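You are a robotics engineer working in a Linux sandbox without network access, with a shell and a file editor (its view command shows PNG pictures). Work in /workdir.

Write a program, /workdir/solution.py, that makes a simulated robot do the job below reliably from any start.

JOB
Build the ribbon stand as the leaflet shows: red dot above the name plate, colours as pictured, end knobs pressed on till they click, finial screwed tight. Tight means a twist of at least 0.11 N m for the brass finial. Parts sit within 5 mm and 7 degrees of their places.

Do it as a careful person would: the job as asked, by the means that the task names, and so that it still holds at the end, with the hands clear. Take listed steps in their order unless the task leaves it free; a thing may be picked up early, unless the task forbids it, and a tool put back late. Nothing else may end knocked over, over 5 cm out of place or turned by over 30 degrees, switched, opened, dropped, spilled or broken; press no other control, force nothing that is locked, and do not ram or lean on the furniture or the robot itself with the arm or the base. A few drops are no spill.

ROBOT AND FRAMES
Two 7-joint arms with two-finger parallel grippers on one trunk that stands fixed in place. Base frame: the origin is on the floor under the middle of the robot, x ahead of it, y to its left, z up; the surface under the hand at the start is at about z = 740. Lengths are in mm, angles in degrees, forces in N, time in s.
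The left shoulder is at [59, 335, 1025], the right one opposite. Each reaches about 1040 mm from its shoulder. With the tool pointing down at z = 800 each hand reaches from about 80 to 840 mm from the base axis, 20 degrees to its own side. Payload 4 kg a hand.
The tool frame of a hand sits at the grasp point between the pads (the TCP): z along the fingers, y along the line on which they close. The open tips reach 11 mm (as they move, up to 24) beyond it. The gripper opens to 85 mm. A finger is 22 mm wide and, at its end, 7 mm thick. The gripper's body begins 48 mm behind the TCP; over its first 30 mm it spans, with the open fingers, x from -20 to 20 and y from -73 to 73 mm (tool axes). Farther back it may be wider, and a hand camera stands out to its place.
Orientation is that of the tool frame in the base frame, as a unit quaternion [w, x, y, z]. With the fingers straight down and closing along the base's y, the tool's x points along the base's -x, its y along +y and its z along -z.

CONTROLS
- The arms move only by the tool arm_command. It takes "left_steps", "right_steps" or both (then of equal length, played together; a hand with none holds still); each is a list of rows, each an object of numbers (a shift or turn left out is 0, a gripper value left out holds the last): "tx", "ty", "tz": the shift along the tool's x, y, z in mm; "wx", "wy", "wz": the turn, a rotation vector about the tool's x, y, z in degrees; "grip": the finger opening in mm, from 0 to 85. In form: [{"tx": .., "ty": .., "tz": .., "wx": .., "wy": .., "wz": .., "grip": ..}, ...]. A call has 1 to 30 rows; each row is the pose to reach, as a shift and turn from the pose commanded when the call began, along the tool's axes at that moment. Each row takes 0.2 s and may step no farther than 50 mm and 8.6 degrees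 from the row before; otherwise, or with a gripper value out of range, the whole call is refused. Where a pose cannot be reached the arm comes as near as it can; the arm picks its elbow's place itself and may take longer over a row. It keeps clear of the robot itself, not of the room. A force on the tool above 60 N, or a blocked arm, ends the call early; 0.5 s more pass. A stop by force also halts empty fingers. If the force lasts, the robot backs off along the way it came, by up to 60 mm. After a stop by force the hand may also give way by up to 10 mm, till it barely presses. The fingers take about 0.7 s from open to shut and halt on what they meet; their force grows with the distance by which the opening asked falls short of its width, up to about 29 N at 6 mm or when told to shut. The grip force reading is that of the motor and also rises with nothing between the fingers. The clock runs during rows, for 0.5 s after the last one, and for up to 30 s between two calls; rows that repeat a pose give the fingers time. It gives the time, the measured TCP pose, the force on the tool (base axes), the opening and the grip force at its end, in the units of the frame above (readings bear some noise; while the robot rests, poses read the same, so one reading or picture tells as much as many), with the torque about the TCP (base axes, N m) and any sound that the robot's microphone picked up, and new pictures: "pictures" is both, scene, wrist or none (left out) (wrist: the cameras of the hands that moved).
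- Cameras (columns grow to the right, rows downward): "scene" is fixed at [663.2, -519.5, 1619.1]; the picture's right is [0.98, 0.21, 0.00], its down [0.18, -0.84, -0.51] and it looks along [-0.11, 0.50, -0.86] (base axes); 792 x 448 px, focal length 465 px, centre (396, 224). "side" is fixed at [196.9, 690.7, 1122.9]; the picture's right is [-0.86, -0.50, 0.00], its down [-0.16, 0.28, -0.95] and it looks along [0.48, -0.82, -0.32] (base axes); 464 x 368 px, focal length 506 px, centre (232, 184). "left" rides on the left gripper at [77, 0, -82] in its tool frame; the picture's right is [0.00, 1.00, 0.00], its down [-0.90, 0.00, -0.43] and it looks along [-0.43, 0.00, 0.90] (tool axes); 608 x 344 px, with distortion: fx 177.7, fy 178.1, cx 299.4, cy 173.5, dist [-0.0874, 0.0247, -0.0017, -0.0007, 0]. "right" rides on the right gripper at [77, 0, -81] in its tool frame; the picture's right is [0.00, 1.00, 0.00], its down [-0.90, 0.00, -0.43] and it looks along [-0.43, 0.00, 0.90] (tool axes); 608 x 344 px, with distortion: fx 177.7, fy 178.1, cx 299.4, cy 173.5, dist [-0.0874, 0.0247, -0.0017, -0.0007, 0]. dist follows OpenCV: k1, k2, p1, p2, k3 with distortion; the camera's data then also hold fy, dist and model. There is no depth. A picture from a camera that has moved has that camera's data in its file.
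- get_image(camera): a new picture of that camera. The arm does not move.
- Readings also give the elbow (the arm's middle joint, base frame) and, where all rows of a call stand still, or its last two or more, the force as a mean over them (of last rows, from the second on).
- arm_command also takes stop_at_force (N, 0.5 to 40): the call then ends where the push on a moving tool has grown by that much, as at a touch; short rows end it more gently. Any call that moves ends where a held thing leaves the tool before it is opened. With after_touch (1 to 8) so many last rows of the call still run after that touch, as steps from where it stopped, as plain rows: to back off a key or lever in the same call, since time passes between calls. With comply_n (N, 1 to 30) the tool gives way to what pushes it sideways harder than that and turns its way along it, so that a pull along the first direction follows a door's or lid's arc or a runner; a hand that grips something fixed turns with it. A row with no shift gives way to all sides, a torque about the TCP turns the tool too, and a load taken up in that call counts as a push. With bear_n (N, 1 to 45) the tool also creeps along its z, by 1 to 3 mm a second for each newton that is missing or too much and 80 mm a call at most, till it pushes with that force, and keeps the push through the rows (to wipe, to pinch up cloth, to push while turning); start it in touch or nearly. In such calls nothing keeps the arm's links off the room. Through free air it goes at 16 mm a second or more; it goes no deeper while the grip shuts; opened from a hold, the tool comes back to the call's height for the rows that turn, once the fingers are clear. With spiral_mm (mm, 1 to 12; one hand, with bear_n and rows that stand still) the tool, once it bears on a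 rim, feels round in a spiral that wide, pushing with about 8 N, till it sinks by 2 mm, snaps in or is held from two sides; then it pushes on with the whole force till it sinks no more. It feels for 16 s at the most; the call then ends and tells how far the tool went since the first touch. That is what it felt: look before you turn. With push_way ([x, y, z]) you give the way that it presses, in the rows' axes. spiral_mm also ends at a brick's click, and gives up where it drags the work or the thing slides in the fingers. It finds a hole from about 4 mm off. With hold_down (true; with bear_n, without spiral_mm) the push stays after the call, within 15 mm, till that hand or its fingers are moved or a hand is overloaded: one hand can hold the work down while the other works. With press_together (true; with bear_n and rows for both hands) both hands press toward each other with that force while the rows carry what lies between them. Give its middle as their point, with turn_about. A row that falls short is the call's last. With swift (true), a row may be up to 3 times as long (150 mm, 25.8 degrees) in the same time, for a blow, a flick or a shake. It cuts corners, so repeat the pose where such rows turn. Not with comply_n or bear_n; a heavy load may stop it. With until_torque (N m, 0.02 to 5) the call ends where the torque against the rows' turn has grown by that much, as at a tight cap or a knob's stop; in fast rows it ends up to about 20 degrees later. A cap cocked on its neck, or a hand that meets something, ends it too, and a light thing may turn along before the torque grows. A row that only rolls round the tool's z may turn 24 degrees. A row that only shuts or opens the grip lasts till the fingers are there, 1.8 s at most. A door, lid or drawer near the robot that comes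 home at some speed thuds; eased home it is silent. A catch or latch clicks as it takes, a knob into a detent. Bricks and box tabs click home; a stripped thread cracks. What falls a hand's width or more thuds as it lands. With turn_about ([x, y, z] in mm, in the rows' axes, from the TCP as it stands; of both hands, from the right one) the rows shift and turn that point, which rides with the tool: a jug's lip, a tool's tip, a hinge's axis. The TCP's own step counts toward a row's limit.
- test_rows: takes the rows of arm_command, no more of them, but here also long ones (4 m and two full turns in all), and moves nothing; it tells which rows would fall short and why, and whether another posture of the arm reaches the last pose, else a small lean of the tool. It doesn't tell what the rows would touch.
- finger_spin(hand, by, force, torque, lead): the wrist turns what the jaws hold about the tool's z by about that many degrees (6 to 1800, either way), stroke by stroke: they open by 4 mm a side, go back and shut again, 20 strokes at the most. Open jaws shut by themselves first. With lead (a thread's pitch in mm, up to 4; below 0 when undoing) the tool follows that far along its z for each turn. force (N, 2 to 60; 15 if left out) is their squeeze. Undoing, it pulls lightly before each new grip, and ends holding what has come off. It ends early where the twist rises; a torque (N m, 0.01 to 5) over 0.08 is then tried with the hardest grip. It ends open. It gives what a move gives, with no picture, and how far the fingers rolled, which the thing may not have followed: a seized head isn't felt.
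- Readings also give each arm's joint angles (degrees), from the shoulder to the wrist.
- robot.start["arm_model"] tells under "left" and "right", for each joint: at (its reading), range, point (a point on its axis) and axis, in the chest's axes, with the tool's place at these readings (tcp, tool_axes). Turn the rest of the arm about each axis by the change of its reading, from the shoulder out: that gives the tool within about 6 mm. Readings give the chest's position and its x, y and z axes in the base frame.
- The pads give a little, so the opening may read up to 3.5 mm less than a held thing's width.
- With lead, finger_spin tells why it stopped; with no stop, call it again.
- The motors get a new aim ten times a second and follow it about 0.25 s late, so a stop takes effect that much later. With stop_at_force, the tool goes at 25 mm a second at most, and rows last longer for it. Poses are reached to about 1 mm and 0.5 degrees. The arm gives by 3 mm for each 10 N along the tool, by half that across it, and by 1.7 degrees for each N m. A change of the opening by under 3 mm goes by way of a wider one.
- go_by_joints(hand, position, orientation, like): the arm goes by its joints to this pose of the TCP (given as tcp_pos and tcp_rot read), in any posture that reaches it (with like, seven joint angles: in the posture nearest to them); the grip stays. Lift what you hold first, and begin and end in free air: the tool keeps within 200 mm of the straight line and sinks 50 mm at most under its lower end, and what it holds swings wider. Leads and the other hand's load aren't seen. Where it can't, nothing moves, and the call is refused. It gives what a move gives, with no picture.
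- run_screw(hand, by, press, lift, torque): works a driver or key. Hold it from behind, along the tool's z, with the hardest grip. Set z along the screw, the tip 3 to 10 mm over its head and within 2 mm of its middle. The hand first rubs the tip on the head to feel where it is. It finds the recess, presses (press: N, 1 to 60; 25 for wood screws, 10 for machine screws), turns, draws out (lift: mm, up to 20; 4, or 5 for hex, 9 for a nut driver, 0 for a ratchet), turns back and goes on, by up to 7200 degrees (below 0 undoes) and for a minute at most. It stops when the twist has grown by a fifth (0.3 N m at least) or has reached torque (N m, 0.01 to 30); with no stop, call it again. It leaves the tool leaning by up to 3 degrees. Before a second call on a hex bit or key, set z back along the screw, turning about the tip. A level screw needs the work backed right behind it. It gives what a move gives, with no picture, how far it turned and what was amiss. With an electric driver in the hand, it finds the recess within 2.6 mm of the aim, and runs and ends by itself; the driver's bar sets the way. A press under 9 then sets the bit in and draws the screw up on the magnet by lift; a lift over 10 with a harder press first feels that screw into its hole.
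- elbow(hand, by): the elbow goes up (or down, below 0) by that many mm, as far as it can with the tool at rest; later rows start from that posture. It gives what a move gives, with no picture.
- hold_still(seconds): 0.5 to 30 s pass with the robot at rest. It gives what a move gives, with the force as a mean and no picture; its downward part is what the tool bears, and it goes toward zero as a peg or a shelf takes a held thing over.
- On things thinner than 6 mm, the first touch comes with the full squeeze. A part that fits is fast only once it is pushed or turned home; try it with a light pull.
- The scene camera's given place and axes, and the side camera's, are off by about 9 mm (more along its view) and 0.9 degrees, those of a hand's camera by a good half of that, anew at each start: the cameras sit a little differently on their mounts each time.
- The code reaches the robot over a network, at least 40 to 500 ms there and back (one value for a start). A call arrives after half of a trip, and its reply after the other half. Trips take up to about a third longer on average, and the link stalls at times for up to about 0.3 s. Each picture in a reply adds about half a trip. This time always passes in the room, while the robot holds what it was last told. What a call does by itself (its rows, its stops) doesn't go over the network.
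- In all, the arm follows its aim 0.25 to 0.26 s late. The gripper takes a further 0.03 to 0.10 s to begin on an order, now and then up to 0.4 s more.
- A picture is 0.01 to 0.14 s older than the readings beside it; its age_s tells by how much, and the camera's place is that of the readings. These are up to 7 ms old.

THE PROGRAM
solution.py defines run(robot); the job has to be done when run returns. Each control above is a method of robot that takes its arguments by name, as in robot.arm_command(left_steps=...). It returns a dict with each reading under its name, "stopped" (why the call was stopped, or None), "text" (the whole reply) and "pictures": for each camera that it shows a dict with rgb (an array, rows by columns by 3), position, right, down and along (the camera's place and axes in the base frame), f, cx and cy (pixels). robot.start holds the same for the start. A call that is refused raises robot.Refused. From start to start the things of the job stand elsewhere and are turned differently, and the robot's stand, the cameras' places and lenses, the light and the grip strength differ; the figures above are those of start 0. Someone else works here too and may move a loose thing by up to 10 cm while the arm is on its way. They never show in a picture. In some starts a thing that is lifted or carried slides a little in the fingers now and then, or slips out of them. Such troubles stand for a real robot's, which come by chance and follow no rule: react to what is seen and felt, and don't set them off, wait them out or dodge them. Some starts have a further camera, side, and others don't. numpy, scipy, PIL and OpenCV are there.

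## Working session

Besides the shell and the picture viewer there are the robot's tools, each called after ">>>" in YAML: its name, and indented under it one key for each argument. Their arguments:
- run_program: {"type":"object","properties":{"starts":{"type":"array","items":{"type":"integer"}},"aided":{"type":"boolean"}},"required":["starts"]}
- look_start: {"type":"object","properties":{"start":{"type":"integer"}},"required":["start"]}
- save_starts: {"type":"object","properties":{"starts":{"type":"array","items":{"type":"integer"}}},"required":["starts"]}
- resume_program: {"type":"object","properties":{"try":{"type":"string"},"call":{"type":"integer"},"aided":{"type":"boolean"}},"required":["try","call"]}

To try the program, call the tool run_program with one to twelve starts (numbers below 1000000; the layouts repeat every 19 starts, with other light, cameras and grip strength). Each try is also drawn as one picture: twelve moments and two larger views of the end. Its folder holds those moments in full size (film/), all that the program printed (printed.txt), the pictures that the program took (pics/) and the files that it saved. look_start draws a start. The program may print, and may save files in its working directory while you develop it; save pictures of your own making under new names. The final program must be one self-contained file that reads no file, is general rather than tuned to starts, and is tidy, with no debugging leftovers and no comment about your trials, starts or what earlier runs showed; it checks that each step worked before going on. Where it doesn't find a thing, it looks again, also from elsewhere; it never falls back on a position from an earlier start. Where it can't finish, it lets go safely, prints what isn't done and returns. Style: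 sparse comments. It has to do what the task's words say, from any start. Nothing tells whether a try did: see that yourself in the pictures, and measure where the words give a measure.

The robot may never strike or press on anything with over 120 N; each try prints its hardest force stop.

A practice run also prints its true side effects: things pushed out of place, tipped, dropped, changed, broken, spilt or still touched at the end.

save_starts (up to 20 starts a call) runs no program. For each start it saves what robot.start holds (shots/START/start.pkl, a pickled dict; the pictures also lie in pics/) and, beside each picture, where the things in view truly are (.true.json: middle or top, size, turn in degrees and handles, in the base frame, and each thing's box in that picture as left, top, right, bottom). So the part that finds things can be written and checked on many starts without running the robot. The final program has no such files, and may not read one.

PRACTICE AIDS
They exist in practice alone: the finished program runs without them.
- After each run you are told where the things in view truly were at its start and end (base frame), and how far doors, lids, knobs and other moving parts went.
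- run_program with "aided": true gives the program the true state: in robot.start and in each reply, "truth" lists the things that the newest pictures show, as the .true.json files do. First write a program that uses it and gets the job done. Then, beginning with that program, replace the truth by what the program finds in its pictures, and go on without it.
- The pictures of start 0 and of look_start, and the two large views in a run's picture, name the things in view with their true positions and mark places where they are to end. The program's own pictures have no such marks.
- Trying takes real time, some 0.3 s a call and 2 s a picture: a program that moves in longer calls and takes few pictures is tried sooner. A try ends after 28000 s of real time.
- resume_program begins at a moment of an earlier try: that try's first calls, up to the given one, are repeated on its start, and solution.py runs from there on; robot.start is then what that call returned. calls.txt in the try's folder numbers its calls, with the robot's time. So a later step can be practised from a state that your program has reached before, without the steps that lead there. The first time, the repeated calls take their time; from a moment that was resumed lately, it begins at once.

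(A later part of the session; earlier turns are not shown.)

>>> run_program:
  starts: [2,9,10,13]
  aided: true

```text
start 2: the program ran to its end; ended at 583 s after 196 calls; force stops 0; side effects: none; picture: runs/010_start2/film.png
truly, at the start (base frame, mm): iron foot middle [603.0, -36.0, 761.0], turned 91.0 degrees; wooden post middle [575.0, 101.0, 848.0], turned -35.0 degrees; spool arm middle [418.0, 216.0, 789.0], turned -73.0 degrees; small red ribbon spool middle [402.0, -317.0, 755.0], turned -75.0 degrees; spool arm middle [439.0, 149.0, 789.0], turned -73.0 degrees; small gold ribbon spool middle [531.0, -197.0, 755.0], turned 114.0 degrees; spool arm middle [485.0, 237.0, 789.0], turned -73.0 degrees; small blue ribbon spool middle [661.0, -235.0, 755.0], turned -105.0 degrees; spool arm middle [506.0, 170.0, 789.0], turned -73.0 degrees; small pink ribbon spool middle [632.0, -322.0, 755.0], turned 78.0 degrees; brass finial middle [620.0, -161.0, 758.0], turned -152.0 degrees; end knob middle [641.0, 115.0, 750.0], turned -115.0 degrees; end knob middle [439.0, 17.0, 750.0], turned -62.0 degrees; end knob middle [359.0, -52.0, 750.0], turned -121.0 degrees; end knob middle [482.0, -39.0, 750.0], turned 106.0 degrees; arm holder middle [462.0, 193.0, 755.0], turned -73.0 degrees
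truly, at the end (base frame, mm): iron foot middle [603.0, -36.0, 761.0], turned 91.0 degrees; wooden post middle [602.0, -36.0, 860.0], turned 91.0 degrees; spool arm middle [418.0, 216.0, 789.0], turned -73.0 degrees; small red ribbon spool middle [402.0, -317.0, 755.0], turned -75.0 degrees; spool arm middle [439.0, 149.0, 789.0], turned -73.0 degrees; small gold ribbon spool middle [531.0, -197.0, 755.0], turned 114.0 degrees; spool arm middle [485.0, 237.0, 789.0], turned -73.0 degrees; small blue ribbon spool middle [661.0, -235.0, 755.0], turned -105.0 degrees; spool arm middle [506.0, 170.0, 789.0], turned -73.0 degrees; small pink ribbon spool middle [632.0, -322.0, 755.0], turned 78.0 degrees; brass finial middle [650.0, -151.0, 755.0], turned -67.0 degrees; end knob middle [641.0, 115.0, 750.0], turned -115.0 degrees; end knob middle [439.0, 17.0, 750.0], turned -62.0 degrees; end knob middle [359.0, -52.0, 750.0], turned -121.0 degrees; end knob middle [482.0, -39.0, 750.0], turned 106.0 degrees
At the finial: the finial slipped out of the fingers.
At the finial: the finial is not to be found.
At the finial: the finial is not where it was.
At the finial: the finial is not to be found.
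At the finial: the finial is not where it was.
Not done: finial, arm for the pink spool, arm for the blue spool, arm for the gold spool, arm for the red spool, red spool, gold spool, blue spool, pink spool, knob for the red spool, knob for the gold spool, knob for the blue spool, knob for the pink spool.
calls 196 clock 582 cpu 27

start 9: the program ran to its end; ended at 1069 s after 348 calls; force stops 0; side effects: none; picture: runs/010_start9/film.png
truly, at the start (base frame, mm): iron foot middle [562.0, 80.0, 761.0], turned -103.0 degrees; wooden post middle [417.0, 177.0, 848.0], turned -131.0 degrees; spool arm middle [500.0, 324.0, 789.0], turned -99.0 degrees; small red ribbon spool middle [406.0, -84.0, 755.0], turned 161.0 degrees; spool arm middle [489.0, 255.0, 789.0], turned -99.0 degrees; small gold ribbon spool middle [611.0, -119.0, 755.0], turned 173.0 degrees; spool arm middle [569.0, 313.0, 789.0], turned -99.0 degrees; small blue ribbon spool middle [382.0, -191.0, 755.0], turned -138.0 degrees; spool arm middle [558.0, 244.0, 789.0], turned -99.0 degrees; small pink ribbon spool middle [702.0, -300.0, 755.0], turned -43.0 degrees; brass finial middle [547.0, -247.0, 758.0], turned 170.0 degrees; end knob middle [649.0, 251.0, 750.0], turned 22.0 degrees; end knob middle [380.0, -7.0, 750.0], turned 43.0 degrees; end knob middle [611.0, -50.0, 750.0], turned -49.0 degrees; end knob middle [517.0, -102.0, 750.0], turned -143.0 degrees; arm holder middle [529.0, 284.0, 755.0], turned -99.0 degrees
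truly, at the end (base frame, mm): iron foot middle [562.0, 80.0, 761.0], turned -103.0 degrees; wooden post middle [562.0, 80.0, 860.0], turned -103.0 degrees; spool arm middle [569.0, 111.0, 897.0], turned -16.0 degrees; small red ribbon spool middle [571.0, 117.0, 818.0], turned -13.0 degrees; spool arm middle [555.0, 50.0, 933.0], turned 168.0 degrees; small gold ribbon spool middle [554.0, 45.0, 854.0], turned -13.0 degrees; spool arm middle [570.0, 111.0, 819.0], turned -16.0 degrees; small blue ribbon spool middle [571.0, 116.0, 896.0], turned -19.0 degrees; spool arm middle [555.0, 50.0, 855.0], turned 168.0 degrees; small pink ribbon spool middle [554.0, 45.0, 932.0], turned 167.0 degrees; brass finial middle [562.0, 80.0, 975.0], turned 157.0 degrees; end knob middle [579.0, 151.0, 818.0], turned 165.0 degrees; end knob middle [579.0, 151.0, 896.0], turned 161.0 degrees; end knob middle [546.0, 10.0, 932.0], turned 171.0 degrees; end knob middle [546.0, 9.0, 854.0], turned -14.0 degrees
The ribbon stand is built.
calls 348 clock 1069 cpu 29

start 10: the program ran to its end; ended at 1284 s after 435 calls; force stops 0; side effects: none; picture: runs/010_start10/film.png
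truly, at the start (base frame, mm): iron foot middle [546.0, 26.0, 761.0], turned 129.0 degrees; wooden post middle [399.0, 291.0, 848.0], turned -157.0 degrees; spool arm middle [501.0, 319.0, 789.0], turned -71.0 degrees; small red ribbon spool middle [464.0, -229.0, 755.0], turned 98.0 degrees; spool arm middle [524.0, 252.0, 789.0], turned -71.0 degrees; small gold ribbon spool middle [632.0, -145.0, 755.0], turned -7.0 degrees; spool arm middle [568.0, 341.0, 789.0], turned -71.0 degrees; small blue ribbon spool middle [480.0, -136.0, 755.0], turned 120.0 degrees; spool arm middle [590.0, 275.0, 789.0], turned -71.0 degrees; small pink ribbon spool middle [368.0, -333.0, 755.0], turned -31.0 degrees; brass finial middle [639.0, -236.0, 758.0], turned -10.0 degrees; end knob middle [566.0, 176.0, 750.0], turned 74.0 degrees; end knob middle [351.0, -30.0, 750.0], turned -34.0 degrees; end knob middle [391.0, 61.0, 750.0], turned -80.0 degrees; end knob middle [621.0, -335.0, 750.0], turned 72.0 degrees; arm holder middle [546.0, 297.0, 755.0], turned -71.0 degrees
truly, at the end (base frame, mm): iron foot middle [546.0, 23.0, 761.0], turned 90.0 degrees; wooden post middle [546.0, 24.0, 860.0], turned 90.0 degrees; spool arm middle [546.0, 55.0, 933.0], turned -168.0 degrees; small red ribbon spool middle [546.0, -14.0, 818.0], turned 5.0 degrees; spool arm middle [546.0, -9.0, 897.0], turned -180.0 degrees; small gold ribbon spool middle [546.0, 61.0, 854.0], turned -104.0 degrees; spool arm middle [546.0, 55.0, 855.0], turned -9.0 degrees; small blue ribbon spool middle [547.0, -13.0, 896.0], turned 7.0 degrees; spool arm middle [546.0, -9.0, 819.0], turned 180.0 degrees; small pink ribbon spool middle [546.0, 61.0, 932.0], turned -172.0 degrees; brass finial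 middle [546.0, 24.0, 975.0], turned 125.0 degrees; end knob middle [566.0, 176.0, 750.0], turned 74.0 degrees; end knob middle [351.0, -30.0, 750.0], turned -34.0 degrees; end knob middle [391.0, 61.0, 750.0], turned -80.0 degrees; end knob middle [538.0, -135.0, 750.0], turned 96.0 degrees
At the knob for the red spool: the foot is not where it was.
At the knob for the red spool: the foot is not where it was.
At the knob for the red spool: the foot is not where it was.
At the knob for the red spool: the foot is not where it was.
At the knob for the red spool: the foot is not where it was.
Not done: knob for the red spool, knob for the gold spool, knob for the blue spool, knob for the pink spool.
calls 435 clock 1284 cpu 33

start 13: the program ran to its end; ended at 451 s after 107 calls; force stops 0; side effects: ribbon arm is still touched; picture: runs/010_start13/film.png
truly, at the start (base frame, mm): iron foot middle [562.0, 151.0, 761.0], turned -13.0 degrees; wooden post middle [740.0, 349.0, 848.0], turned -104.0 degrees; spool arm middle [490.0, 346.0, 789.0], turned -85.0 degrees; small red ribbon spool middle [533.0, -385.0, 755.0], turned 12.0 degrees; spool arm middle [497.0, 277.0, 789.0], turned -85.0 degrees; small gold ribbon spool middle [502.0, -201.0, 755.0], turned 128.0 degrees; spool arm middle [560.0, 353.0, 789.0], turned -85.0 degrees; small blue ribbon spool middle [395.0, -154.0, 755.0], turned -76.0 degrees; spool arm middle [567.0, 283.0, 789.0], turned -85.0 degrees; small pink ribbon spool middle [630.0, -55.0, 755.0], turned 31.0 degrees; brass finial middle [584.0, -246.0, 758.0], turned -110.0 degrees; end knob middle [445.0, 208.0, 750.0], turned -82.0 degrees; end knob middle [413.0, 93.0, 750.0], turned -97.0 degrees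; end knob middle [418.0, 23.0, 750.0], turned 49.0 degrees; end knob middle [583.0, -149.0, 750.0], turned 64.0 degrees; arm holder middle [529.0, 315.0, 755.0], turned -85.0 degrees
truly, at the end (base frame, mm): iron foot middle [562.0, 69.0, 761.0], turned -90.0 degrees; wooden post middle [562.0, 69.0, 860.0], turned -90.0 degrees; spool arm middle [490.0, 346.0, 789.0], turned -85.0 degrees; small red ribbon spool middle [533.0, -385.0, 755.0], turned 12.0 degrees; spool arm middle [497.0, 277.0, 853.0], turned -85.0 degrees; small gold ribbon spool middle [502.0, -201.0, 755.0], turned 128.0 degrees; spool arm middle [560.0, 353.0, 789.0], turned -85.0 degrees; small blue ribbon spool middle [395.0, -154.0, 755.0], turned -76.0 degrees; spool arm middle [567.0, 283.0, 789.0], turned -85.0 degrees; small pink ribbon spool middle [630.0, -55.0, 755.0], turned 31.0 degrees; brass finial middle [562.0, 69.0, 975.0], turned 26.0 degrees; end knob middle [445.0, 208.0, 750.0], turned -82.0 degrees; end knob middle [413.0, 93.0, 750.0], turned -97.0 degrees; end knob middle [418.0, 23.0, 750.0], turned 49.0 degrees; end knob middle [583.0, -149.0, 750.0], turned 64.0 degrees; arm holder middle [529.0, 315.0, 755.0], turned -85.0 degrees
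At the arm for the pink spool: the right arm cannot do that: it found no way there; nothing moved.
At the arm for the pink spool: the right arm cannot do that: it found no way there; nothing moved.
At the arm for the pink spool: the right arm cannot do that: it found no way there; nothing moved.
At the arm for the pink spool: the right arm cannot do that: it found no way there; nothing moved.
At the arm for the pink spool: the right arm cannot do that: it found no way there; nothing moved.
While leaving: the right arm cannot do that: it found no way there; nothing moved.
Not done: arm for the pink spool, arm for the blue spool, arm for the gold spool, arm for the red spool, red spool, gold spool, blue spool, pink spool, knob for the red spool, knob for the gold spool, knob for the blue spool, knob for the pink spool.
calls 107 clock 450 cpu 11
```

```bash
cd /workdir; cut -c1-210 runs/010_start9/dev.txt | sed -n 1,150p
```

```text
   1    1.6    l move<shift<begin [ 503.8  203.  1130.4] n5 off [-0.4 -0.1  0.4] 0.1 el 33 F [0.6 0.7 0.1] w 85.1  
   2    3.5    r move<shift<begin [ 512.  -179.7 1130. ] n6 off [-1.2 -0.6  0. ] 0.1 el 61 F [-0.4 -0.1  0.1] w 85.3  
   3   10.7    l go_by_joints<begin<build [ 290.3  470.7 1129.9]  el 10 F [ 0.1 -0.1  0.7] w 85.1  
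   4   17.8    r go_by_joints<begin<build [ 290.  -470.3 1129.9]  el 7 F [-0.1 -0.1 -0.6] w 85.3  
   5   20.1    l move<travel<survey [ 479.8  419.3 1061.2] n8 off [-0.2 -0.7  1.2] 0.1 el 175 F [ 1.1  0.4 -1. ] w 85.1  
   6   20.1   pic left look<look<survey #0
   7   27.1    l go_by_joints<travel<survey [ 480.1  419.1 1060.9]  el 8 F [ 0.5 -0.6 -0.2] w 85.1  
   8   31.4    l move<travel<survey [ 500.5  180.3 1049.7] n17 off [ 0.5  0.3 -0.3] 0.2 el 45 F [-0.4  0.2  1.1] w 85.1  
   9   31.4   pic left look<look<survey #1
  10   35.4    l move<travel<survey [ 499.3   20.4 1048.5] n14 off [-0.7  0.4 -1.5] 0.2 el 32 F [-0.8  0.2 -0.5] w 85.1  
  11   35.4   pic left look<look<survey #2
  12   42.4    l move<travel<survey [ 484.3  111.9 1049.6] n30 off [ 0.5 -0.1  0.6] 0.3 el 68 F [ 0.2 -0.4  0.3] w 85.1  
  13   44.5    l move<travel<survey [ 479.6  130.5 1049.4] n7 off [-0.4  0.5 -0.6] 0.4 el 95 F [-0.7 -0.6  0. ] w 85.1  
  14   44.5   pic left look<look<survey #3
  15   47.3    l go_by_joints<travel<survey [ 479.6  130.  1049.3]  el 8 F [ 0.1 -0.1 -0.3] w 85.1  
  16   51.1    l move<travel<survey [ 480.   200.7 1050.2] n15 off [0.  0.7 0.2] 0.2 el 24 F [0.2 0.6 0.3] w 85.1  
  17   51.1   pic left look<look<survey #4
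  18   54.4    l move<travel<park [ 288.9  469.6 1130.3] n11 off [-1.1 -0.4  0.3] 0.2 el 52 F [ 0.   0.1 -0.2] w 85.1  
  19   56.7    r move<travel<survey [ 480.6 -420.1 1059.6] n8 off [ 0.6 -0.1 -0.4] 0.4 el 177 F [-0.5  0.8 -0.6] w 85.3  
  20   56.7   pic right look<look<survey #5
  21   63.7    r go_by_joints<travel<survey [ 480.3 -419.8 1059.9]  el 7 F [0.  0.3 0.2] w 85.3  
  22   67.9    r move<travel<survey [ 499.7 -179.6 1048.7] n17 off [-0.3  0.4 -1.3] 0.4 el 47 F [0.1 0.  0.7] w 85.3  
  23   67.9   pic right look<look<survey #6
  24   71.7    r move<travel<survey [ 500.2  -20.2 1050.5] n14 off [ 0.2 -0.2  0.5] 0.4 el 34 F [ 0.4  0.  -0.3] w 85.3  
  25   71.7   pic right look<look<survey #7
  26   78.8    r move<travel<survey [ 484.6 -112.9 1048.8] n30 off [ 0.8 -0.8 -0.3] 0.2 el 63 F [-0.6 -0.6 -0.2] w 85.3  
  27   80.9    r move<travel<survey [ 479.  -130.4 1050.2] n7 off [-1.  -0.4  0.2] 0.4 el 92 F [-0.8  0.2  0.7] w 85.3  
  28   80.9   pic right look<look<survey #8
  29   83.6    r go_by_joints<travel<survey [ 479.2 -130.3 1050.3]  el 9 F [0.2 0.3 0.8] w 85.3  
  30   87.3    r move<travel<survey [ 479.8 -200.5 1049.7] n15 off [-0.2 -0.5 -0.3] 0.1 el 27 F [-0.6  0.4  1. ] w 85.3  
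  31   87.3   pic right look<look<survey #9
  31   87.3 ===== foot
  31   87.3 ===== post
  31   87.3 PICK post left grip 0 [417.4 176.4 740. ]
  32   97.6    r move<travel<park [ 290.1 -469.6 1130.7] n11 off [0.1 0.4 0.7] 0.3 el 53 F [-0.6  0.2  0. ] w 85.3  
  33   99.1    l grip<pick_up<fetch [ 289.4  469.1 1130.1] n2 off [-0.1 -0.7 -0.1] 0.1 el 54 F [0.4 0.2 0. ] w 52.3  
  34  102.3    l move<travel<pick_up [417.9 175.8 988. ] n12 off [ 0.5 -0.6 -0.9] 0.3 el 8 F [-0.1  0.4  0.2] w 52.3  
  35  102.3   pic left look<look<pick_up #10
  35  102.3 confirm post True agree 0.88/215 moved 0.7 0.2 ERR [ 0.2  0.1 -0. ] yaw -131.0/-130.4 tilt 0/0.0
  36  104.1    l move<pick_up<fetch [417.4 177.6 969. ] n4 off [0.2 0.5 0.1] 0.4 el 4 F [ 0.3 -0.5 -0.8] w 52.3  
  37  107.2    l feel<pick_up<fetch [417.6 177.  924.2] n11 off [ 0.4 -0.1  0.3] 0.4 el 3 F [ 0.4  0.1 -0.3] w 52.3  
  38  108.7    l grip<pick_up<fetch [417.6 177.1 924.6] n2 off [0.2 0.  0.5] 0.2 el 2 F [ 0.4 -0.3  0.2] w 28.1  
  39  111.6    l move<shift<pick_up [416.6 177.5 990. ] n11 off [-0.9  0.4  0.7] 0.1 el 5 F [-0.6  0.  -1.4] w 28.1  
  40  114.8    l move<travel<insert [562.9  79.3 990.8] n12 off [ 0.  -0.1 -0.8] 0.3 el 15 F [ 0.5  0.  -1.5] w 28.1  
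  41  119.4    r move<travel<watch [422.6  38.8 821.5] n18 off [0.9 0.1 0.5] 0.2 el 43 F [0.5 0.2 0.1] w 85.3  
  42  119.4   pic left look<look<insert #11
  43  119.4   pic right look<look<insert #12
  43  119.4 confirm foot True agree 0.68/452 moved 0.7 0.7 ERR [ 0.8 -0.1  0. ] yaw -103.0/-102.7 tilt 0/0.0
  43  119.4 hold post agree 0.86/198 moved 0.3 0.0 ERR [-0.4  0.2 -0.7] yaw -104.0/-103.5 tilt 0/0.2
  44  121.8    l move<insert<do [562.6  79.8 971.4] n5 off [-0.5 -0.2 -0.5] 0.4 el 13 F [-0.9 -0.6 -1.5] w 28.1  
  45  124.3    l feel<push_home<insert [563.   80.1 961.8] n30 off [-0.1  0.1 34. ] 0.3 el 15 F [-0.2  0.2 -2. ] w 28.1 stopped in row 9 (left hand): the force on the tool changed by as much as was asked; the c
  46  128.9    l feel<push_home<insert [563.   79.6 936.5] n25 off [-0.1 -0.4 11.6] 0.2 el 15 F [-0.8 -0.2  0.5] w 28.1 stopped in row 19 (left hand): the force on the tool changed by as much as was asked; the 
  47  130.2    l grip<let_go<insert [563.5  80.  936.3] n2 off [ 0.5  0.4 -0.2] 0.5 el 14 F [ 0.6 -0.3 -0.1] w 52.9  
  48  132.7    l move<shift<insert [ 563.1   79.2 1001.7] n9 off [-0.1 -0.6  0.3] 0.2 el 14 F [0.  0.9 0.2] w 52.9  
  49  132.7   pic left look<look<insert #13
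  50  132.7   pic right look<look<insert #14
  50  132.7 confirm foot True agree 0.73/417 moved 0.4 0.1 ERR [ 1.1 -0.2  0. ] yaw -103.0/-102.8 tilt 0/0.0
  50  132.7 confirm post True agree 0.80/265 moved 0.5 0.3 ERR [ 0.7  0.5 -0.2] yaw -103.0/-102.7 tilt 0/0.3
  50  132.7 ===== finial
  50  132.7 PICK finial right grip 1 [ 547.3 -248.   740. ]
  51  137.4    l move<travel<park [ 289.1  469.8 1129.6] n16 off [-0.9 -0.2 -0.4] 0.3 el 48 F [ 0.5  0.4 -1. ] w 52.9  
  52  138.9    r grip<pick_up<fetch [422.8  38.5 821.8] n2 off [ 0.7 -0.2  0.5] 0.1 el 43 F [0.1 0.7 0.6] w 53.2  
  53  142.5    r move<travel<pick_up [ 548.2 -252.   837.1] n14 off [ 0.9 -0.6 -0.8] 0.4 el 118 F [-0.5 -0.6 -0.4] w 53.2  
  54  142.5   pic right look<look<pick_up #15
  54  142.5 confirm finial True agree 0.82/83 moved 0.6 0.0 ERR [ 0.8 -1.1  0. ] yaw 170.0/0.0 tilt 0/0.0
  55  144.4    r move<pick_up<fetch [ 548.1 -251.5  818.1] n4 off [0.3 0.1 0.2] 0.2 el 120 F [ 0.3 -0.4  0.1] w 53.2  
  56  147.3    r feel<pick_up<fetch [ 547.9 -252.   772.9] n11 off [ 0.1 -0.4  0. ] 0.2 el 118 F [ 0.2 -0.8  0.2] w 53.2  
  57  148.8    r grip<pick_up<fetch [ 548.2 -252.   773.2] n2 off [ 0.3 -0.2  0.3] 0.5 el 115 F [ 0.2  0.1 -0.8] w 29.1  
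  58  151.7    r move<shift<pick_up [ 548.4 -250.9  838.7] n11 off [0.4 1.  0.7] 0.2 el 120 F [-0.3 -0.4 -0.2] w 29.1  
  59  154.3    r go_by_joints<travel<insert [ 547.6 -251.1  838.3]  el 4 F [ 0.4 -0.1  0.1] w 29.1  
  60  158.4    r move<travel<insert [ 553.8   43.  1026.1] n17 off [0.4 0.1 0. ] 0.1 el 4 F [ 0.8  0.2 -0.7] w 29.1  
  61  159.9    l grip<watch<insert [ 289.5  469.4 1129.4] n2 off [-0.1 -0.5 -0.4] 0.1 el 48 F [-0.2 -0.5 -0.2] w 85.0  
  62  163.3    l move<travel<watch [440.6 169.  987.7] n12 off [-1.   0.1  0.6] 0.3 el 53 F [-0.2  0.1  0.3] w 85.0  
  63  163.3   pic right look<look<insert #16
  64  163.3   pic left look<look<insert #17
  64  163.3 confirm post True agree 0.88/259 moved 0.5 0.3 ERR [ 0.6  0.5 -0.3] yaw -103.0/-102.7 tilt 0/0.0
  64  163.3 hold finial agree 0.69/87 moved 0.3 0.0 ERR [-0.2  0.1 -0.1] yaw 157.0/-12.7 tilt 0/0.2
  65  166.3    r move<insert<do [ 562.2   76.3 1005.9] n8 off [ 0.3  0.3 -0.2] 0.3 el 4 F [-0.1  0.4 -1.5] w 29.1  
  66  169.1    r feel<push_home<insert [562.6  75.9 996.3] n15 off [ 0.7 -0.1 12.2] 0.2 el 2 F [ 0.1 -0.5  0.5] w 29.1 stopped in row 10 (right hand): the force on the tool changed by as much as was asked; the 
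  67  170.6    r grip<let_go<insert [561.5  76.7 996.2] n2 off [-1.1  0.8 -0.1] 0.1 el 2 F [-0.2 -0.1 -1.2] w 52.8  
  68  173.0    r move<shift<insert [ 561.2   75.9 1061.5] n9 off [-0.6 -0.5  0.3] 0.1 el 3 F [-0.8 -0.9  0.1] w 52.8  
  69  173.0   pic right look<look<insert #18
  70  173.0   pic left look<look<insert #19
  70  173.0 confirm post True agree 0.80/297 moved 0.4 0.2 ERR [ 0.6 -0.4 -0.2] yaw -103.0/-102.7 tilt 0/0.2
  70  173.0 confirm finial True agree 0.61/200 moved 0.5 0.2 ERR [ 0.9 -0.3  0.2] yaw 157.0/-102.7 tilt 0/0.1
  71  178.2    r move<travel<park [ 291.8 -471.7 1129.3] n18 off [ 1.8 -1.7 -0.7] 0.3 el 42 F [ 0.1 -0.5 -0.9] w 52.8  
  72  180.9    l move<travel<screw_finial [ 562.8   81.2 1059.2] n9 off [-0.2  0.5  0.1] 0.2 el 9 F [ 0.4 -0.7 -0.3] w 85.0  
  73  184.6    l feel<screw_finial<do [561.6  80.8 994. ] n15 off [-1.4  0.1 -0.1] 0.3 el 9 F [-0.3  0.3  0.2] w 85.0  
  74  243.8    l screw_finial<do<build [562.6  80.4 993.2]  el 11 F [-0.2  0.4  0.1] w 43.8  ['fingers rolled: 720.0', 'strokes: 6']
  75  302.9    l screw_finial<do<build [562.   80.1 992.3]  el 13 F [ 0.7  0.3 -1. ] w 43.8  ['fingers rolled: 720.0', 'strokes: 6']
  76  370.9    l screw_finial<do<build [560.9  80.2 992.4]  el 19 F [-0.4 -0.9  0.8] w 42.7 the twist at the wrist rose to the torque asked for ['fingers rolled: 684.0', 'strokes: 7', 'stopped: the twist at the
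  77  372.2    l grip<let_go<screw_finial [560.9  80.2 992.3] n2 off [ 0.   0.  -0.1] 0.0 el 19 F [0.1 0.6 0.3] w 52.8  
  78  374.7    l move<shift<screw_finial [ 561.    80.3 1057.9] n9 off [0.1 0.1 0.6] 0.0 el 14 F [-0.7  0.4 -1.1] w 52.8  
  78  374.7 ===== arm for the pink spool
  78  374.7 PICK arm right grip 0 [489.6 255.8 748. ]
  79  378.6    l move<travel<park [ 287.8  467.6 1130.8] n15 off [-2.2 -2.4  0.8] 0.5 el 43 F [-0.2 -0.2 -0.4] w 52.8  
  80  379.9    r grip<pick_up<fetch [ 291.9 -470.9 1129.2] n2 off [ 0.1  0.8 -0.1] 0.5 el 42 F [-0.2  0.2 -0.2] w 38.9  
  81  385.6    r move<travel<pick_up [483.  254.4 877. ] n22 off [-0.   1.2  1.2] 0.3 el 35 F [ 0.  -0.7 -0.8] w 38.9  
  82  385.6   pic right look<look<pick_up #20
  82  385.6 confirm arm True agree 0.40/104 moved 1.2 0.0 ERR [-0.2  1.5  0. ] yaw -99.0/171.1 tilt 0/0.0
  83  387.4    r move<pick_up<fetch [481.8 254.2 856.7] n4 off [-0.3  0.2  0.9] 0.2 el 40 F [-0.3 -1.1 -0.4] w 38.9  
  84  390.3    r feel<pick_up<fetch [482.2 254.1 811.2] n11 off [0.1 0.1 0.4] 0.2 el 44 F [ 0.4  0.  -0.7] w 38.9  
  85  391.8    r grip<pick_up<fetch [482.2 254.  811.4] n2 off [ 0.  -0.   0.4] 0.4 el 48 F [ 0.3 -0.3  0. ] w 14.8  
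  86  394.7    r move<shift<pick_up [482.  254.2 876.4] n11 off [-0.2  0.2  0.2] 0.3 el 35 F [ 0.3 -0.6 -1.2] w 14.8  
  87  400.9    r move<travel<insert [539.  -24.5 977. ] n26 off [-0.   0.8  1.3] 0.3 el 15 F [ 0.5 -0.3  0.1] w 14.8  
  88  402.4    l grip<watch<insert [ 288.   467.4 1130.7] n2 off [ 0.2 -0.2 -0.1] 0.0 el 42 F [-0.3 -1.   0.6] w 84.7  
  89  406.1    l move<travel<watch [459.2 151.6 988.2] n14 off [-0.9 -0.8  0.2] 0.2 el 18 F [0.3 0.4 0.6] w 84.7  
  90  406.1   pic right look<look<insert #21
  91  406.1   pic left look<look<insert #22
  91  406.1 confirm post True agree 0.83/353 moved 0.9 0.3 ERR [-0.1 -0.  -0.1] yaw -103.0/-103.0 tilt 0/0.0
  91  406.1 hold arm agree 0.46/120 moved 0.3 0.0 ERR [-0.2 -0.9 -0. ] yaw 167.0/-12.3 tilt 89/89.9
  92  409.3    r move<insert<do [541.7  -5.8 942. ] n9 off [-0.3  0.1  0.8] 0.2 el 23 F [-0.5 -0.1 -0.4] w 14.8  
  93  416.2    r feel<push_home<insert [551.4  34.  942.2] n30 off [-0.5 -3.1  0.4] 0.3 el 30 F [-0.2 -0.9 -0.9] w 14.8 stopped in row 30 (right hand): the force on the tool changed by as much as was asked; the
  94  417.5    r grip<let_go<insert [551.1  34.3 942.5] n2 off [-0.3  0.3  0.3] 0.0 el 27 F [-0.3 -0.9  0.1] w 39.3  
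  95  420.0    r move<shift<insert [537.3 -29.  942.1] n9 off [ 0.4  0.2 -0.2] 0.2 el 20 F [ 1.  -0.1  0.1] w 39.3  
  96  420.0   pic right look<look<insert #23
  97  420.0   pic left look<look<insert #24
  97  420.0 confirm post True agree 0.81/319 moved 1.1 0.2 ERR [ 0.   0.7 -0.1] yaw -103.0/-103.0 tilt 0/0.3
  97  420.0 confirm arm True agree 0.79/166 moved 0.8 1.7 ERR [-0.   0.5  0.3] yaw 168.0/78.7 tilt 92/91.9
  97  420.0 ===== arm for the blue spool
  97  420.0 PICK arm left grip 0 [500.3 324.7 748. ]
  98  427.6    r move<travel<park [ 295.  -459.9 1124. ] n30 off [ 0.6 -1.2 -0.6] 0.4 el 60 F [-0.3  0.4 -0.3] w 39.3  
  99  428.5    r move<travel<park [ 290.6 -470.1 1129. ] n1 off [ 0.6 -0.1 -1. ] 0.4 el 60 F [-1.  -0.8 -0.4] w 39.3  
 100  430.2    l grip<pick_up<fetch [459.1 152.2 988.4] n2 off [-0.5  0.2  0.3] 0.1 el 18 F [ 0.2 -0.3 -0.5] w 39.4  
 101  434.4    l move<travel<pick_up [498.8 331.6 876.3] n17 off [1.1 0.3 0.5] 0.2 el 23 F [ 0.2 -0.4 -1. ] w 39.4  
 102  434.4   pic left look<look<pick_up #25
 102  434.4 confirm arm True agree 0.73/103 moved 0.5 0.0 ERR [ 0.6 -0.1  0. ] yaw -100.0/171.1 tilt 0/0.0
 103  436.2    l move<pick_up<fetch [497.7 331.5 855.4] n4 off [-0.4 -0.1 -0.4] 0.2 el 22 F [0.4 0.6 0.8] w 39.4  
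 104  439.1    l feel<pick_up<fetch [496.8 332.2 810.5] n10 off [-1.3  0.6 -0.3] 0.2 el 37 F [-1.   0.  -0.4] w 39.4  
 105  440.6    l grip<pick_up<fetch [496.9 331.8 810.7] n2 off [-0.5 -0.1  0.1] 0.2 el 37 F [0.7 0.3 0.1] w 14.8  
 106  443.5    l move<shift<pick_up [497.7 331.7 876.2] n11 off [ 0.5 -0.1  0.5] 0.1 el 22 F [-0.3 -0.4 -0.1] w 14.8  
 107  449.3    l move<travel<insert [586.9 185.3 941.2] n25 off [0.6 0.1 0.1] 0.4 el 33 F [ 0.2 -0.5  0.3] w 14.8  
 108  450.8    r grip<watch<insert [ 290.4 -470.2 1129. ] n2 off [ 0.1 -0.1 -0.5] 0.3 el 60 F [-0.6  0.  -0.3] w 84.5  
 109  455.5    r move<travel<watch [429.3  68.1 928.3] n17 off [1.1 0.6 0.6] 0.1 el 82 F [ 0.4 -0.1 -0.6] w 84.5  
 110  455.5   pic left look<look<insert #26
 111  455.5   pic right look<look<insert #27
 111  455.5 confirm post True agree 0.80/328 moved 0.7 0.3 ERR [0.1 0.6 0. ] yaw -103.0/-103.1 tilt 0/0.1
 111  455.5 hold arm agree 0.67/117 moved 0.3 0.1 ERR [ 0.   0.3 -0.3] yaw -13.0/-13.1 tilt 90/90.1
 112  458.8    l move<insert<do [582.  166.4 905.9] n9 off [0.1 0.2 0.3] 0.2 el 37 F [ 1.1  0.4 -0.3] w 14.8  
 113  465.8    l feel<push_home<insert [573.3 127.5 906.4] n30 off [1.4 4.2 0.1] 0.3 el 37 F [0.5 0.5 0. ] w 14.8 stopped in row 30 (left hand): the force on the tool changed by as much as was asked; the comman
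 114  467.2    l grip<let_go<insert [573.1 127.2 906.4] n2 off [-0.2 -0.3  0. ] 0.5 el 37 F [-0.6  0.   0.1] w 39.0  
 115  469.8    l move<shift<insert [588.  190.7 906.9] n9 off [0.2 0.  0.2] 0.3 el 37 F [-1.4  0.6 -0.2] w 39.0  
 116  469.8   pic left look<look<insert #28
 117  469.8   pic right look<look<insert #29
 117  469.8 confirm post True agree 0.82/292 moved 0.5 0.3 ERR [ 0.1 -0.4  0.2] yaw -103.0/-103.0 tilt 0/0.3
 117  469.8 confirm arm True agree 0.68/166 moved 0.6 1.1 ERR [-0.5  0.2  0.9] yaw -16.0/89.1 tilt 92/91.2
 117  469.8 ===== arm for the gold spool
 117  469.8 PICK arm right grip 0 [558.4 244.6 748. ]
 118  477.2    l move<travel<park [ 288.3  469.1 1128.9] n29 off [-1.7 -0.9 -1.1] 0.4 el 57 F [0.3 0.2 0.3] w 39.0  
 119  478.9    r grip<pick_up<fetch [429.2  68.  928.6] n2 off [0.4 0.2 0.6] 0.2 el 82 F [-0.8 -0.2  0. ] w 39.0  
```

View /workdir/runs/010_start9/film.png

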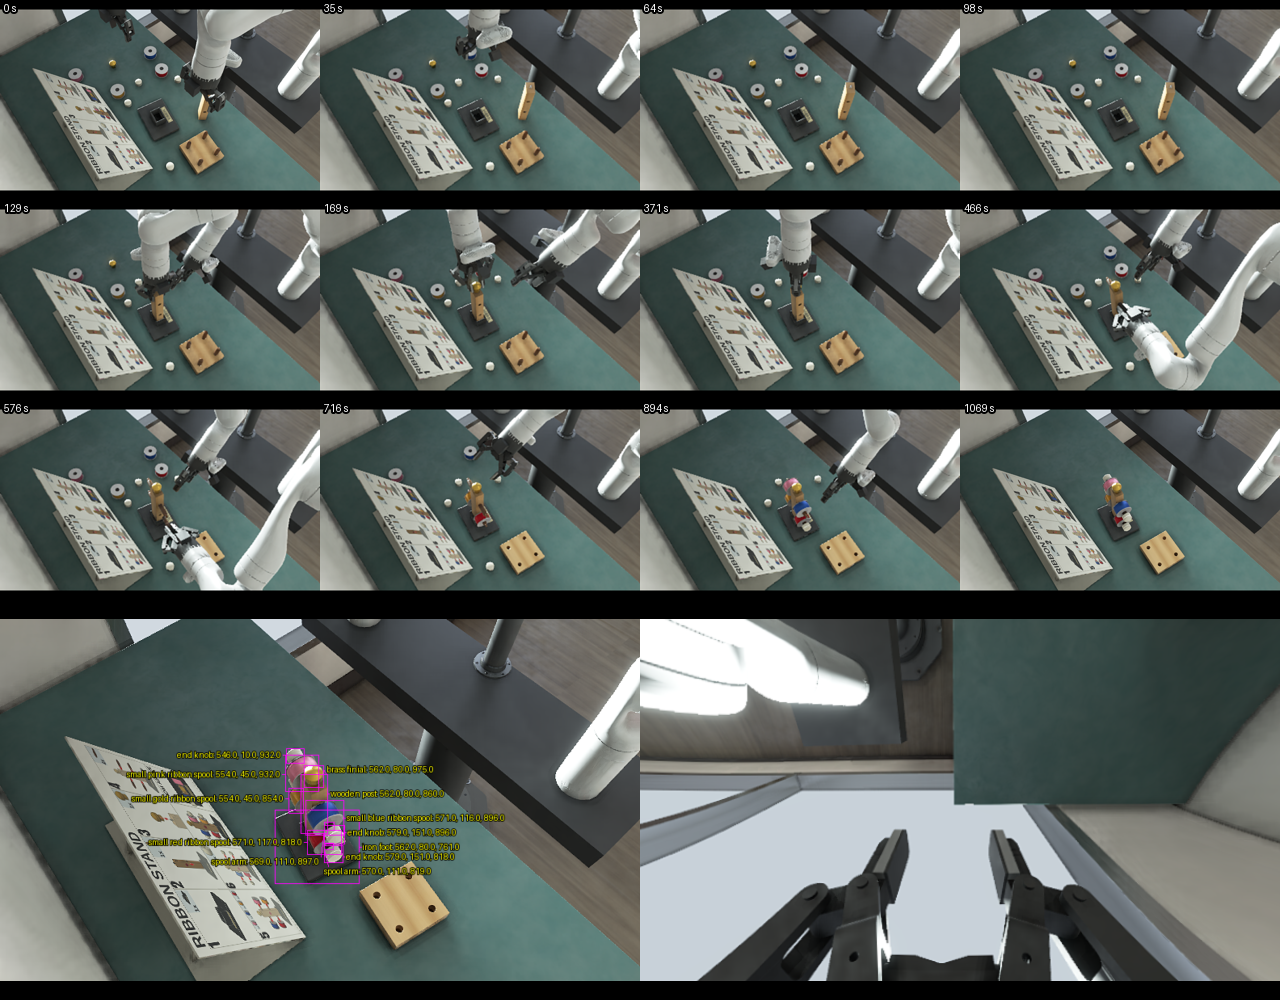

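```bash
cd /workdir && cat > lg.sh <<'E'
# usage: lg.sh run pattern from to
awk -v a=${3:-0} -v b=${4:-9999} '$1>=a && $1<=b' runs/$1/dev.txt | grep -E "$2" | sed -E 's/stopped in row ([0-9]+) \([a-z]+ hand\): the force on the tool changed by as much as was asked[^[]*/FSTOP\1 /; s/.stopped: stopped in row[^'"'"']*.,? ?//; s/  +/ /g; s/\[ /[/g' | cut -c1-${W:-200}
E
grep -m1 "stopped in row 9" runs/010_start9/dev.txt; sh lg.sh 010_start9 "=====|confirm|hold |push_home|TROUBLE" 160 | cut -d' ' -f2,4-
```

```text
  45  124.3    l feel<push_home<insert [563.   80.1 961.8] n30 off [-0.1  0.1 34. ] 0.3 el 15 F [-0.2  0.2 -2. ] w 28.1 stopped in row 9 (left hand): the force on the tool changed by as much as was asked; the commanded pose now lies on the row's line, as far along as the tool got ["stopped in row 9 (left hand): the force on the tool changed by as much as was asked; the commanded pose now lies on the row's line, as far along as the tool got"]
161 confirm post True agree 0.77/174 moved 0.1 0.2 ERR [-0.1 -0.5 -0.3] yaw -103.0/-103.0 tilt 0/0.2
161 hold arm agree 0.58/158 moved 0.2 0.1 ERR [-0.4 -0.7 0.2] yaw -12.0/-13.1 tilt 89/89.9
163 l feel<push_home<insert [574.3 130.1 830.1] n30 off [1.5 7.2 0.4] 0.3 el 28 F [0.5 0. 0.3] w 15.0 FSTOP29 ["stopped in row 29 (left hand): the force on the tool changed by as much as was as
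167 confirm post True agree 0.76/134 moved 0.4 0.2 ERR [0. 0.4 -0.3] yaw -103.0/-102.9 tilt 0/0.3
167 confirm arm True agree 0.63/166 moved 0.5 0.8 ERR [-0.3 -0.5 0.5] yaw -16.0/66.1 tilt 92/90.8
167 ===== red spool
172 confirm red spool True agree 0.93/91 moved 0.4 0.0 ERR [-0.4 0.1 0. ] yaw 161.0/0.0 tilt 0/0.0
181 confirm post True agree 0.88/59 moved 0.2 0.5 ERR [-0.5 1.3 -0.5] yaw -103.0/-102.8 tilt 0/0.7
181 confirm arm True agree 0.62/118 moved 1.0 0.5 ERR [-0.5 1. 0.2] yaw -16.0/82.5 tilt 92/91.6
181 hold red spool agree 0.76/184 moved 0.5 0.0 ERR [-0.3 -0.1 0.2] yaw -13.0/167.1 tilt 90/90.6
183 l feel<push_home<insert [573.4 138.8 823.1] n30 off [0.3 -0.2 -0.3] 0.2 el 67 F [0.4 0.1 -0.4] w 55.4 
184 l feel<push_home<insert [570.1 125.8 824. ] n17 off [2.4 11.5 -0. ] 0.4 el 64 F [-0.3 1.4 0.4] w 55.4 FSTOP13 ["stopped in row 13 (left hand): the force on the tool changed by as much as wa
185 l move<push_home<insert [570.5 127.5 823.9] n4 off [-0.3 -0.4 0.1] 0.4 el 64 F [-1.3 -0.7 -0.1] w 55.4 
189 confirm post True agree 0.88/52 moved 0.3 0.4 ERR [0.6 0.5 -0.5] yaw -102.0/-102.8 tilt 0/0.4
189 confirm arm True agree 0.45/107 moved 1.4 0.3 ERR [1.1 0.9 -0.7] yaw -15.0/84.2 tilt 92/91.2
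189 confirm red spool True agree 0.81/183 moved 0.4 0.6 ERR [-0. -0.2 -0.1] yaw -12.0/85.1 tilt 92/91.0
189 ===== gold spool
193 confirm gold spool True agree 1.00/91 moved 0.7 0.0 ERR [0.8 0.3 0. ] yaw 173.0/0.0 tilt 0/0.0
203 confirm post True agree 0.86/193 moved 0.9 0.4 ERR [0.3 0.2 -0.4] yaw -102.0/-102.6 tilt 0/0.3
203 confirm arm True agree 0.67/126 moved 0.3 0.3 ERR [-0.3 -0.9 -0.2] yaw 169.0/87.7 tilt 92/91.3
203 hold gold spool agree 0.55/192 moved 0.2 0.0 ERR [0.7 -0.5 -0.2] yaw -13.0/167.4 tilt 90/89.8
205 r feel<push_home<insert [550.4 22.6 861.1] n30 off [-0.3 0.5 0.3] 0.2 el 25 F [0.2 0.3 -0.3] w 55.4 
206 r feel<push_home<insert [554.2 37.2 860.9] n17 off [-2. -9.5 -0.4] 0.3 el 22 F [-0.9 -1.2 0. ] w 55.4 FSTOP14 ["stopped in row 14 (right hand): the force on the tool changed by as much as w
207 r move<push_home<insert [552.5 33.6 861.8] n5 off [-0.6 0.6 0.4] 0.3 el 23 F [-0.1 -1.2 0.3] w 55.4 
211 confirm post True agree 0.77/194 moved 1.0 0.4 ERR [-0.4 -0.4 -0.4] yaw -103.0/-102.9 tilt 0/0.4
211 confirm arm True agree 0.51/107 moved 1.1 0.4 ERR [-0.1 -0.8 -1. ] yaw 168.0/94.6 tilt 92/91.2
211 confirm gold spool True agree 0.86/183 moved 0.4 0.7 ERR [-0. 0.3 -0.4] yaw -13.0/96.7 tilt 92/91.1
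211 ===== blue spool
216 confirm blue spool True agree 0.97/91 moved 0.4 0.0 ERR [-0.6 0.1 0. ] yaw -138.0/0.0 tilt 0/0.0
226 confirm post True agree 0.77/184 moved 1.6 0.5 ERR [0.2 0.5 -0.4] yaw -103.0/-103.0 tilt 0/0.2
226 confirm arm True agree 0.60/113 moved 1.0 0.7 ERR [-0.1 2. 0.1] yaw -15.0/80.6 tilt 92/91.6
226 hold blue spool agree 0.52/192 moved 0.1 0.0 ERR [-0.3 0.9 -0.6] yaw -14.0/167.0 tilt 90/90.3
228 l feel<push_home<insert [575.2 137.2 902.9] n30 off [-0.3 0. -0.4] 0.2 el 75 F [0.1 0. -0.6] w 55.9 
229 l feel<push_home<insert [572.1 120.9 904.7] n17 off [2.2 8.4 0.9] 0.3 el 71 F [0.2 1.6 -1. ] w 55.9 FSTOP14 ["stopped in row 14 (left hand): the force on the tool changed by as much as was 
230 l move<push_home<insert [572.9 125.6 903.6] n5 off [-0.2 -0.5 -0.2] 0.1 el 74 F [-0.2 0.5 -0.1] w 55.9 
234 confirm post True agree 0.71/186 moved 0.6 0.2 ERR [-0.6 -0. -0.3] yaw -103.0/-103.1 tilt 0/0.2
234 confirm arm True agree 0.49/107 moved 1.2 0.5 ERR [-0.3 0.4 -0.7] yaw -16.0/74.1 tilt 92/92.0
234 confirm blue spool True agree 0.79/183 moved 0.5 1.0 ERR [-0.4 -0.9 -0.1] yaw -19.0/73.2 tilt 92/91.6
234 ===== pink spool
240 confirm pink spool True agree 1.00/91 moved 0.5 0.0 ERR [0.1 -0.4 0. ] yaw -43.0/0.0 tilt 0/0.0
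250 confirm post True agree 0.70/185 moved 0.8 0.2 ERR [-1. -0.3 -0.4] yaw -103.0/-103.0 tilt 0/0.3
250 confirm arm True agree 0.61/122 moved 0.9 0.2 ERR [0.7 1.9 -0. ] yaw 168.0/86.8 tilt 92/91.5
250 hold pink spool agree 0.68/185 moved 0.3 0.0 ERR [0.4 0.2 0.2] yaw 167.0/166.6 tilt 90/90.1
252 r feel<push_home<insert [549.7 24.6 938.7] n30 off [0.1 -0.2 -0.2] 0.2 el 2 F [-0.1 0.2 -0.7] w 55.2 
253 r feel<push_home<insert [553.4 41. 940.3] n16 off [-1.5 -6.8 1. ] 0.2 el 2 F [-0.8 -0.9 0.2] w 55.2 FSTOP15 ["stopped in row 15 (right hand): the force on the tool changed by as much as was
254 r move<push_home<insert [551.5 34.3 939. ] n6 off [-0.3 0.1 -0.4] 0.5 el 1 F [-0.1 -0.3 -0.6] w 55.2 
258 confirm post True agree 0.72/148 moved 1.2 0.1 ERR [-0.4 -0.5 -0.3] yaw -103.0/-103.0 tilt 0/0.3
258 confirm arm True agree 0.55/102 moved 0.5 0.2 ERR [0.5 1.5 -0.3] yaw 168.0/87.0 tilt 92/91.4
258 confirm pink spool True agree 0.56/154 moved 0.5 0.3 ERR [0.1 1.4 0.4] yaw 167.0/88.5 tilt 92/91.2
258 ===== knob for the red spool
264 confirm knob True agree 1.00/79 moved 0.3 0.0 ERR [-0.9 -1. 0.5] yaw 22.0/0.0 tilt 0/0.0
273 confirm post True agree 0.78/23 moved 1.8 0.5 ERR [0.5 0.2 -0.3] yaw -103.0/-102.9 tilt 0/0.4
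273 confirm arm True agree 0.52/107 moved 0.3 0.2 ERR [1.3 0.7 -0.7] yaw -16.0/92.5 tilt 92/90.9
273 hold knob agree 0.76/138 moved 0.8 0.0 ERR [0.2 -0. 0.1] yaw 167.0/167.1 tilt 90/90.2
275 l feel<push_home<insert [581.6 167.8 826.6] n21 off [3.3 12.8 0.4] 0.1 el 63 F [0.2 0. 0.5] w 28.1 FSTOP15 ['heard: snap', "stopped in row 15 (left hand): the force on the tool changed by a
279 confirm post True agree 0.78/32 moved 0.9 0.4 ERR [-0.4 0. -0.4] yaw -103.0/-103.2 tilt 0/0.7
279 confirm arm False agree 0.25/8 moved 0.0 0.0 ERR [0.8 1.4 -0.7] yaw -16.0/109.6 tilt 92/91.0
279 confirm knob True agree 0.69/155 moved 0.9 0.2 ERR [0.6 0.7 -0.4] yaw 165.0/108.0 tilt 92/91.0
279 ===== knob for the gold spool
283 confirm knob True agree 1.00/81 moved 0.8 0.0 ERR [0.6 -0. 0.5] yaw -143.0/0.0 tilt 0/0.0
294 confirm post True agree 0.80/113 moved 2.0 0.4 ERR [-1.6 -1. -0.3] yaw -103.0/-103.1 tilt 0/0.4
294 confirm arm True agree 0.58/107 moved 0.3 0.2 ERR [-0.4 -0.7 -0.8] yaw 168.0/63.6 tilt 92/91.0
294 hold knob agree 0.38/134 moved 0.2 0.0 ERR [-0.4 -0.1 0.5] yaw -13.0/167.0 tilt 90/89.6
296 r feel<push_home<insert [544.3 -4.9 863.7] n21 off [-1.2 -10.2 1. ] 0.1 el 36 F [0.6 -1.4 0.9] w 27.9 FSTOP17 ['heard: snap', "stopped in row 17 (right hand): the force on the tool changed 
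300 confirm post True agree 0.75/125 moved 0.6 0.4 ERR [-0.2 0.3 -0.3] yaw -103.0/-103.1 tilt 0/0.3
300 confirm arm False agree 0.15/8 moved 0.0 0.0 ERR [0. -1.3 -0.7] yaw 168.0/83.4 tilt 92/91.0
300 confirm knob True agree 0.53/175 moved 0.4 0.7 ERR [-0.6 0.4 -0.3] yaw -14.0/82.3 tilt 92/91.3
300 ===== knob for the blue spool
305 confirm knob True agree 1.00/79 moved 0.2 0.0 ERR [-0. -0.7 0.5] yaw 43.0/0.0 tilt 0/0.0
315 confirm post True agree 0.74/98 moved 1.2 0.3 ERR [0.5 0.4 -0.3] yaw -103.0/-103.2 tilt 0/0.2
315 confirm arm True agree 0.52/107 moved 0.9 1.0 ERR [1. 0.3 -0.6] yaw -16.0/82.2 tilt 92/91.2
315 hold knob agree 0.65/135 moved 0.8 0.5 ERR [0.2 0. -0. ] yaw 167.0/166.5 tilt 90/90.5
317 l feel<push_home<insert [582. 163.9 905. ] n20 off [2.2 9.2 0.9] 0.3 el 93 F [-0.4 2. 0.6] w 28.9 FSTOP17 ['heard: snap', "stopped in row 17 (left hand): the force on the tool changed by as
321 confirm post True agree 0.66/131 moved 0.6 0.4 ERR [-0.5 -0.3 -0.2] yaw -103.0/-103.5 tilt 0/0.1
321 confirm arm False agree 0.40/8 moved 0.0 0.0 ERR [1.3 0.4 -0.5] yaw -16.0/71.2 tilt 92/91.1
321 confirm knob True agree 0.72/147 moved 1.6 0.2 ERR [0.2 0.5 -0.2] yaw 161.0/71.9 tilt 92/91.3
321 ===== knob for the pink spool
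326 confirm knob True agree 1.00/81 moved 1.1 0.0 ERR [0.2 -0.3 0.5] yaw -49.0/0.0 tilt 0/0.0
338 confirm post True agree 0.79/125 moved 1.2 0.5 ERR [-1.3 -1.4 -0.1] yaw -103.0/-103.0 tilt 0/0.2
338 confirm arm True agree 0.63/107 moved 2.0 0.3 ERR [-1. -1.6 -0.5] yaw 168.0/82.4 tilt 92/91.5
338 hold knob agree 0.49/126 moved 0.3 0.0 ERR [-0.1 0.5 -0.3] yaw 166.0/166.8 tilt 90/90.0
340 r feel<push_home<insert [544.5 -1.8 940.7] n21 off [-1.6 -6.9 0.2] 0.1 el 48 F [-0.4 -1.8 0.9] w 27.8 FSTOP19 ['heard: snap', "stopped in row 19 (right hand): the force on the tool changed
344 confirm post True agree 0.73/147 moved 0.6 0.2 ERR [-0.5 -0.1 -0.1] yaw -103.0/-103.1 tilt 0/0.2
344 confirm arm False agree 0.20/8 moved 0.0 0.0 ERR [-0.4 -1.5 -0.5] yaw 168.0/77.0 tilt 92/91.7
344 confirm knob True agree 0.43/175 moved 0.2 0.3 ERR [-0.7 0.1 -0.6] yaw 171.0/77.0 tilt 92/91.4
```

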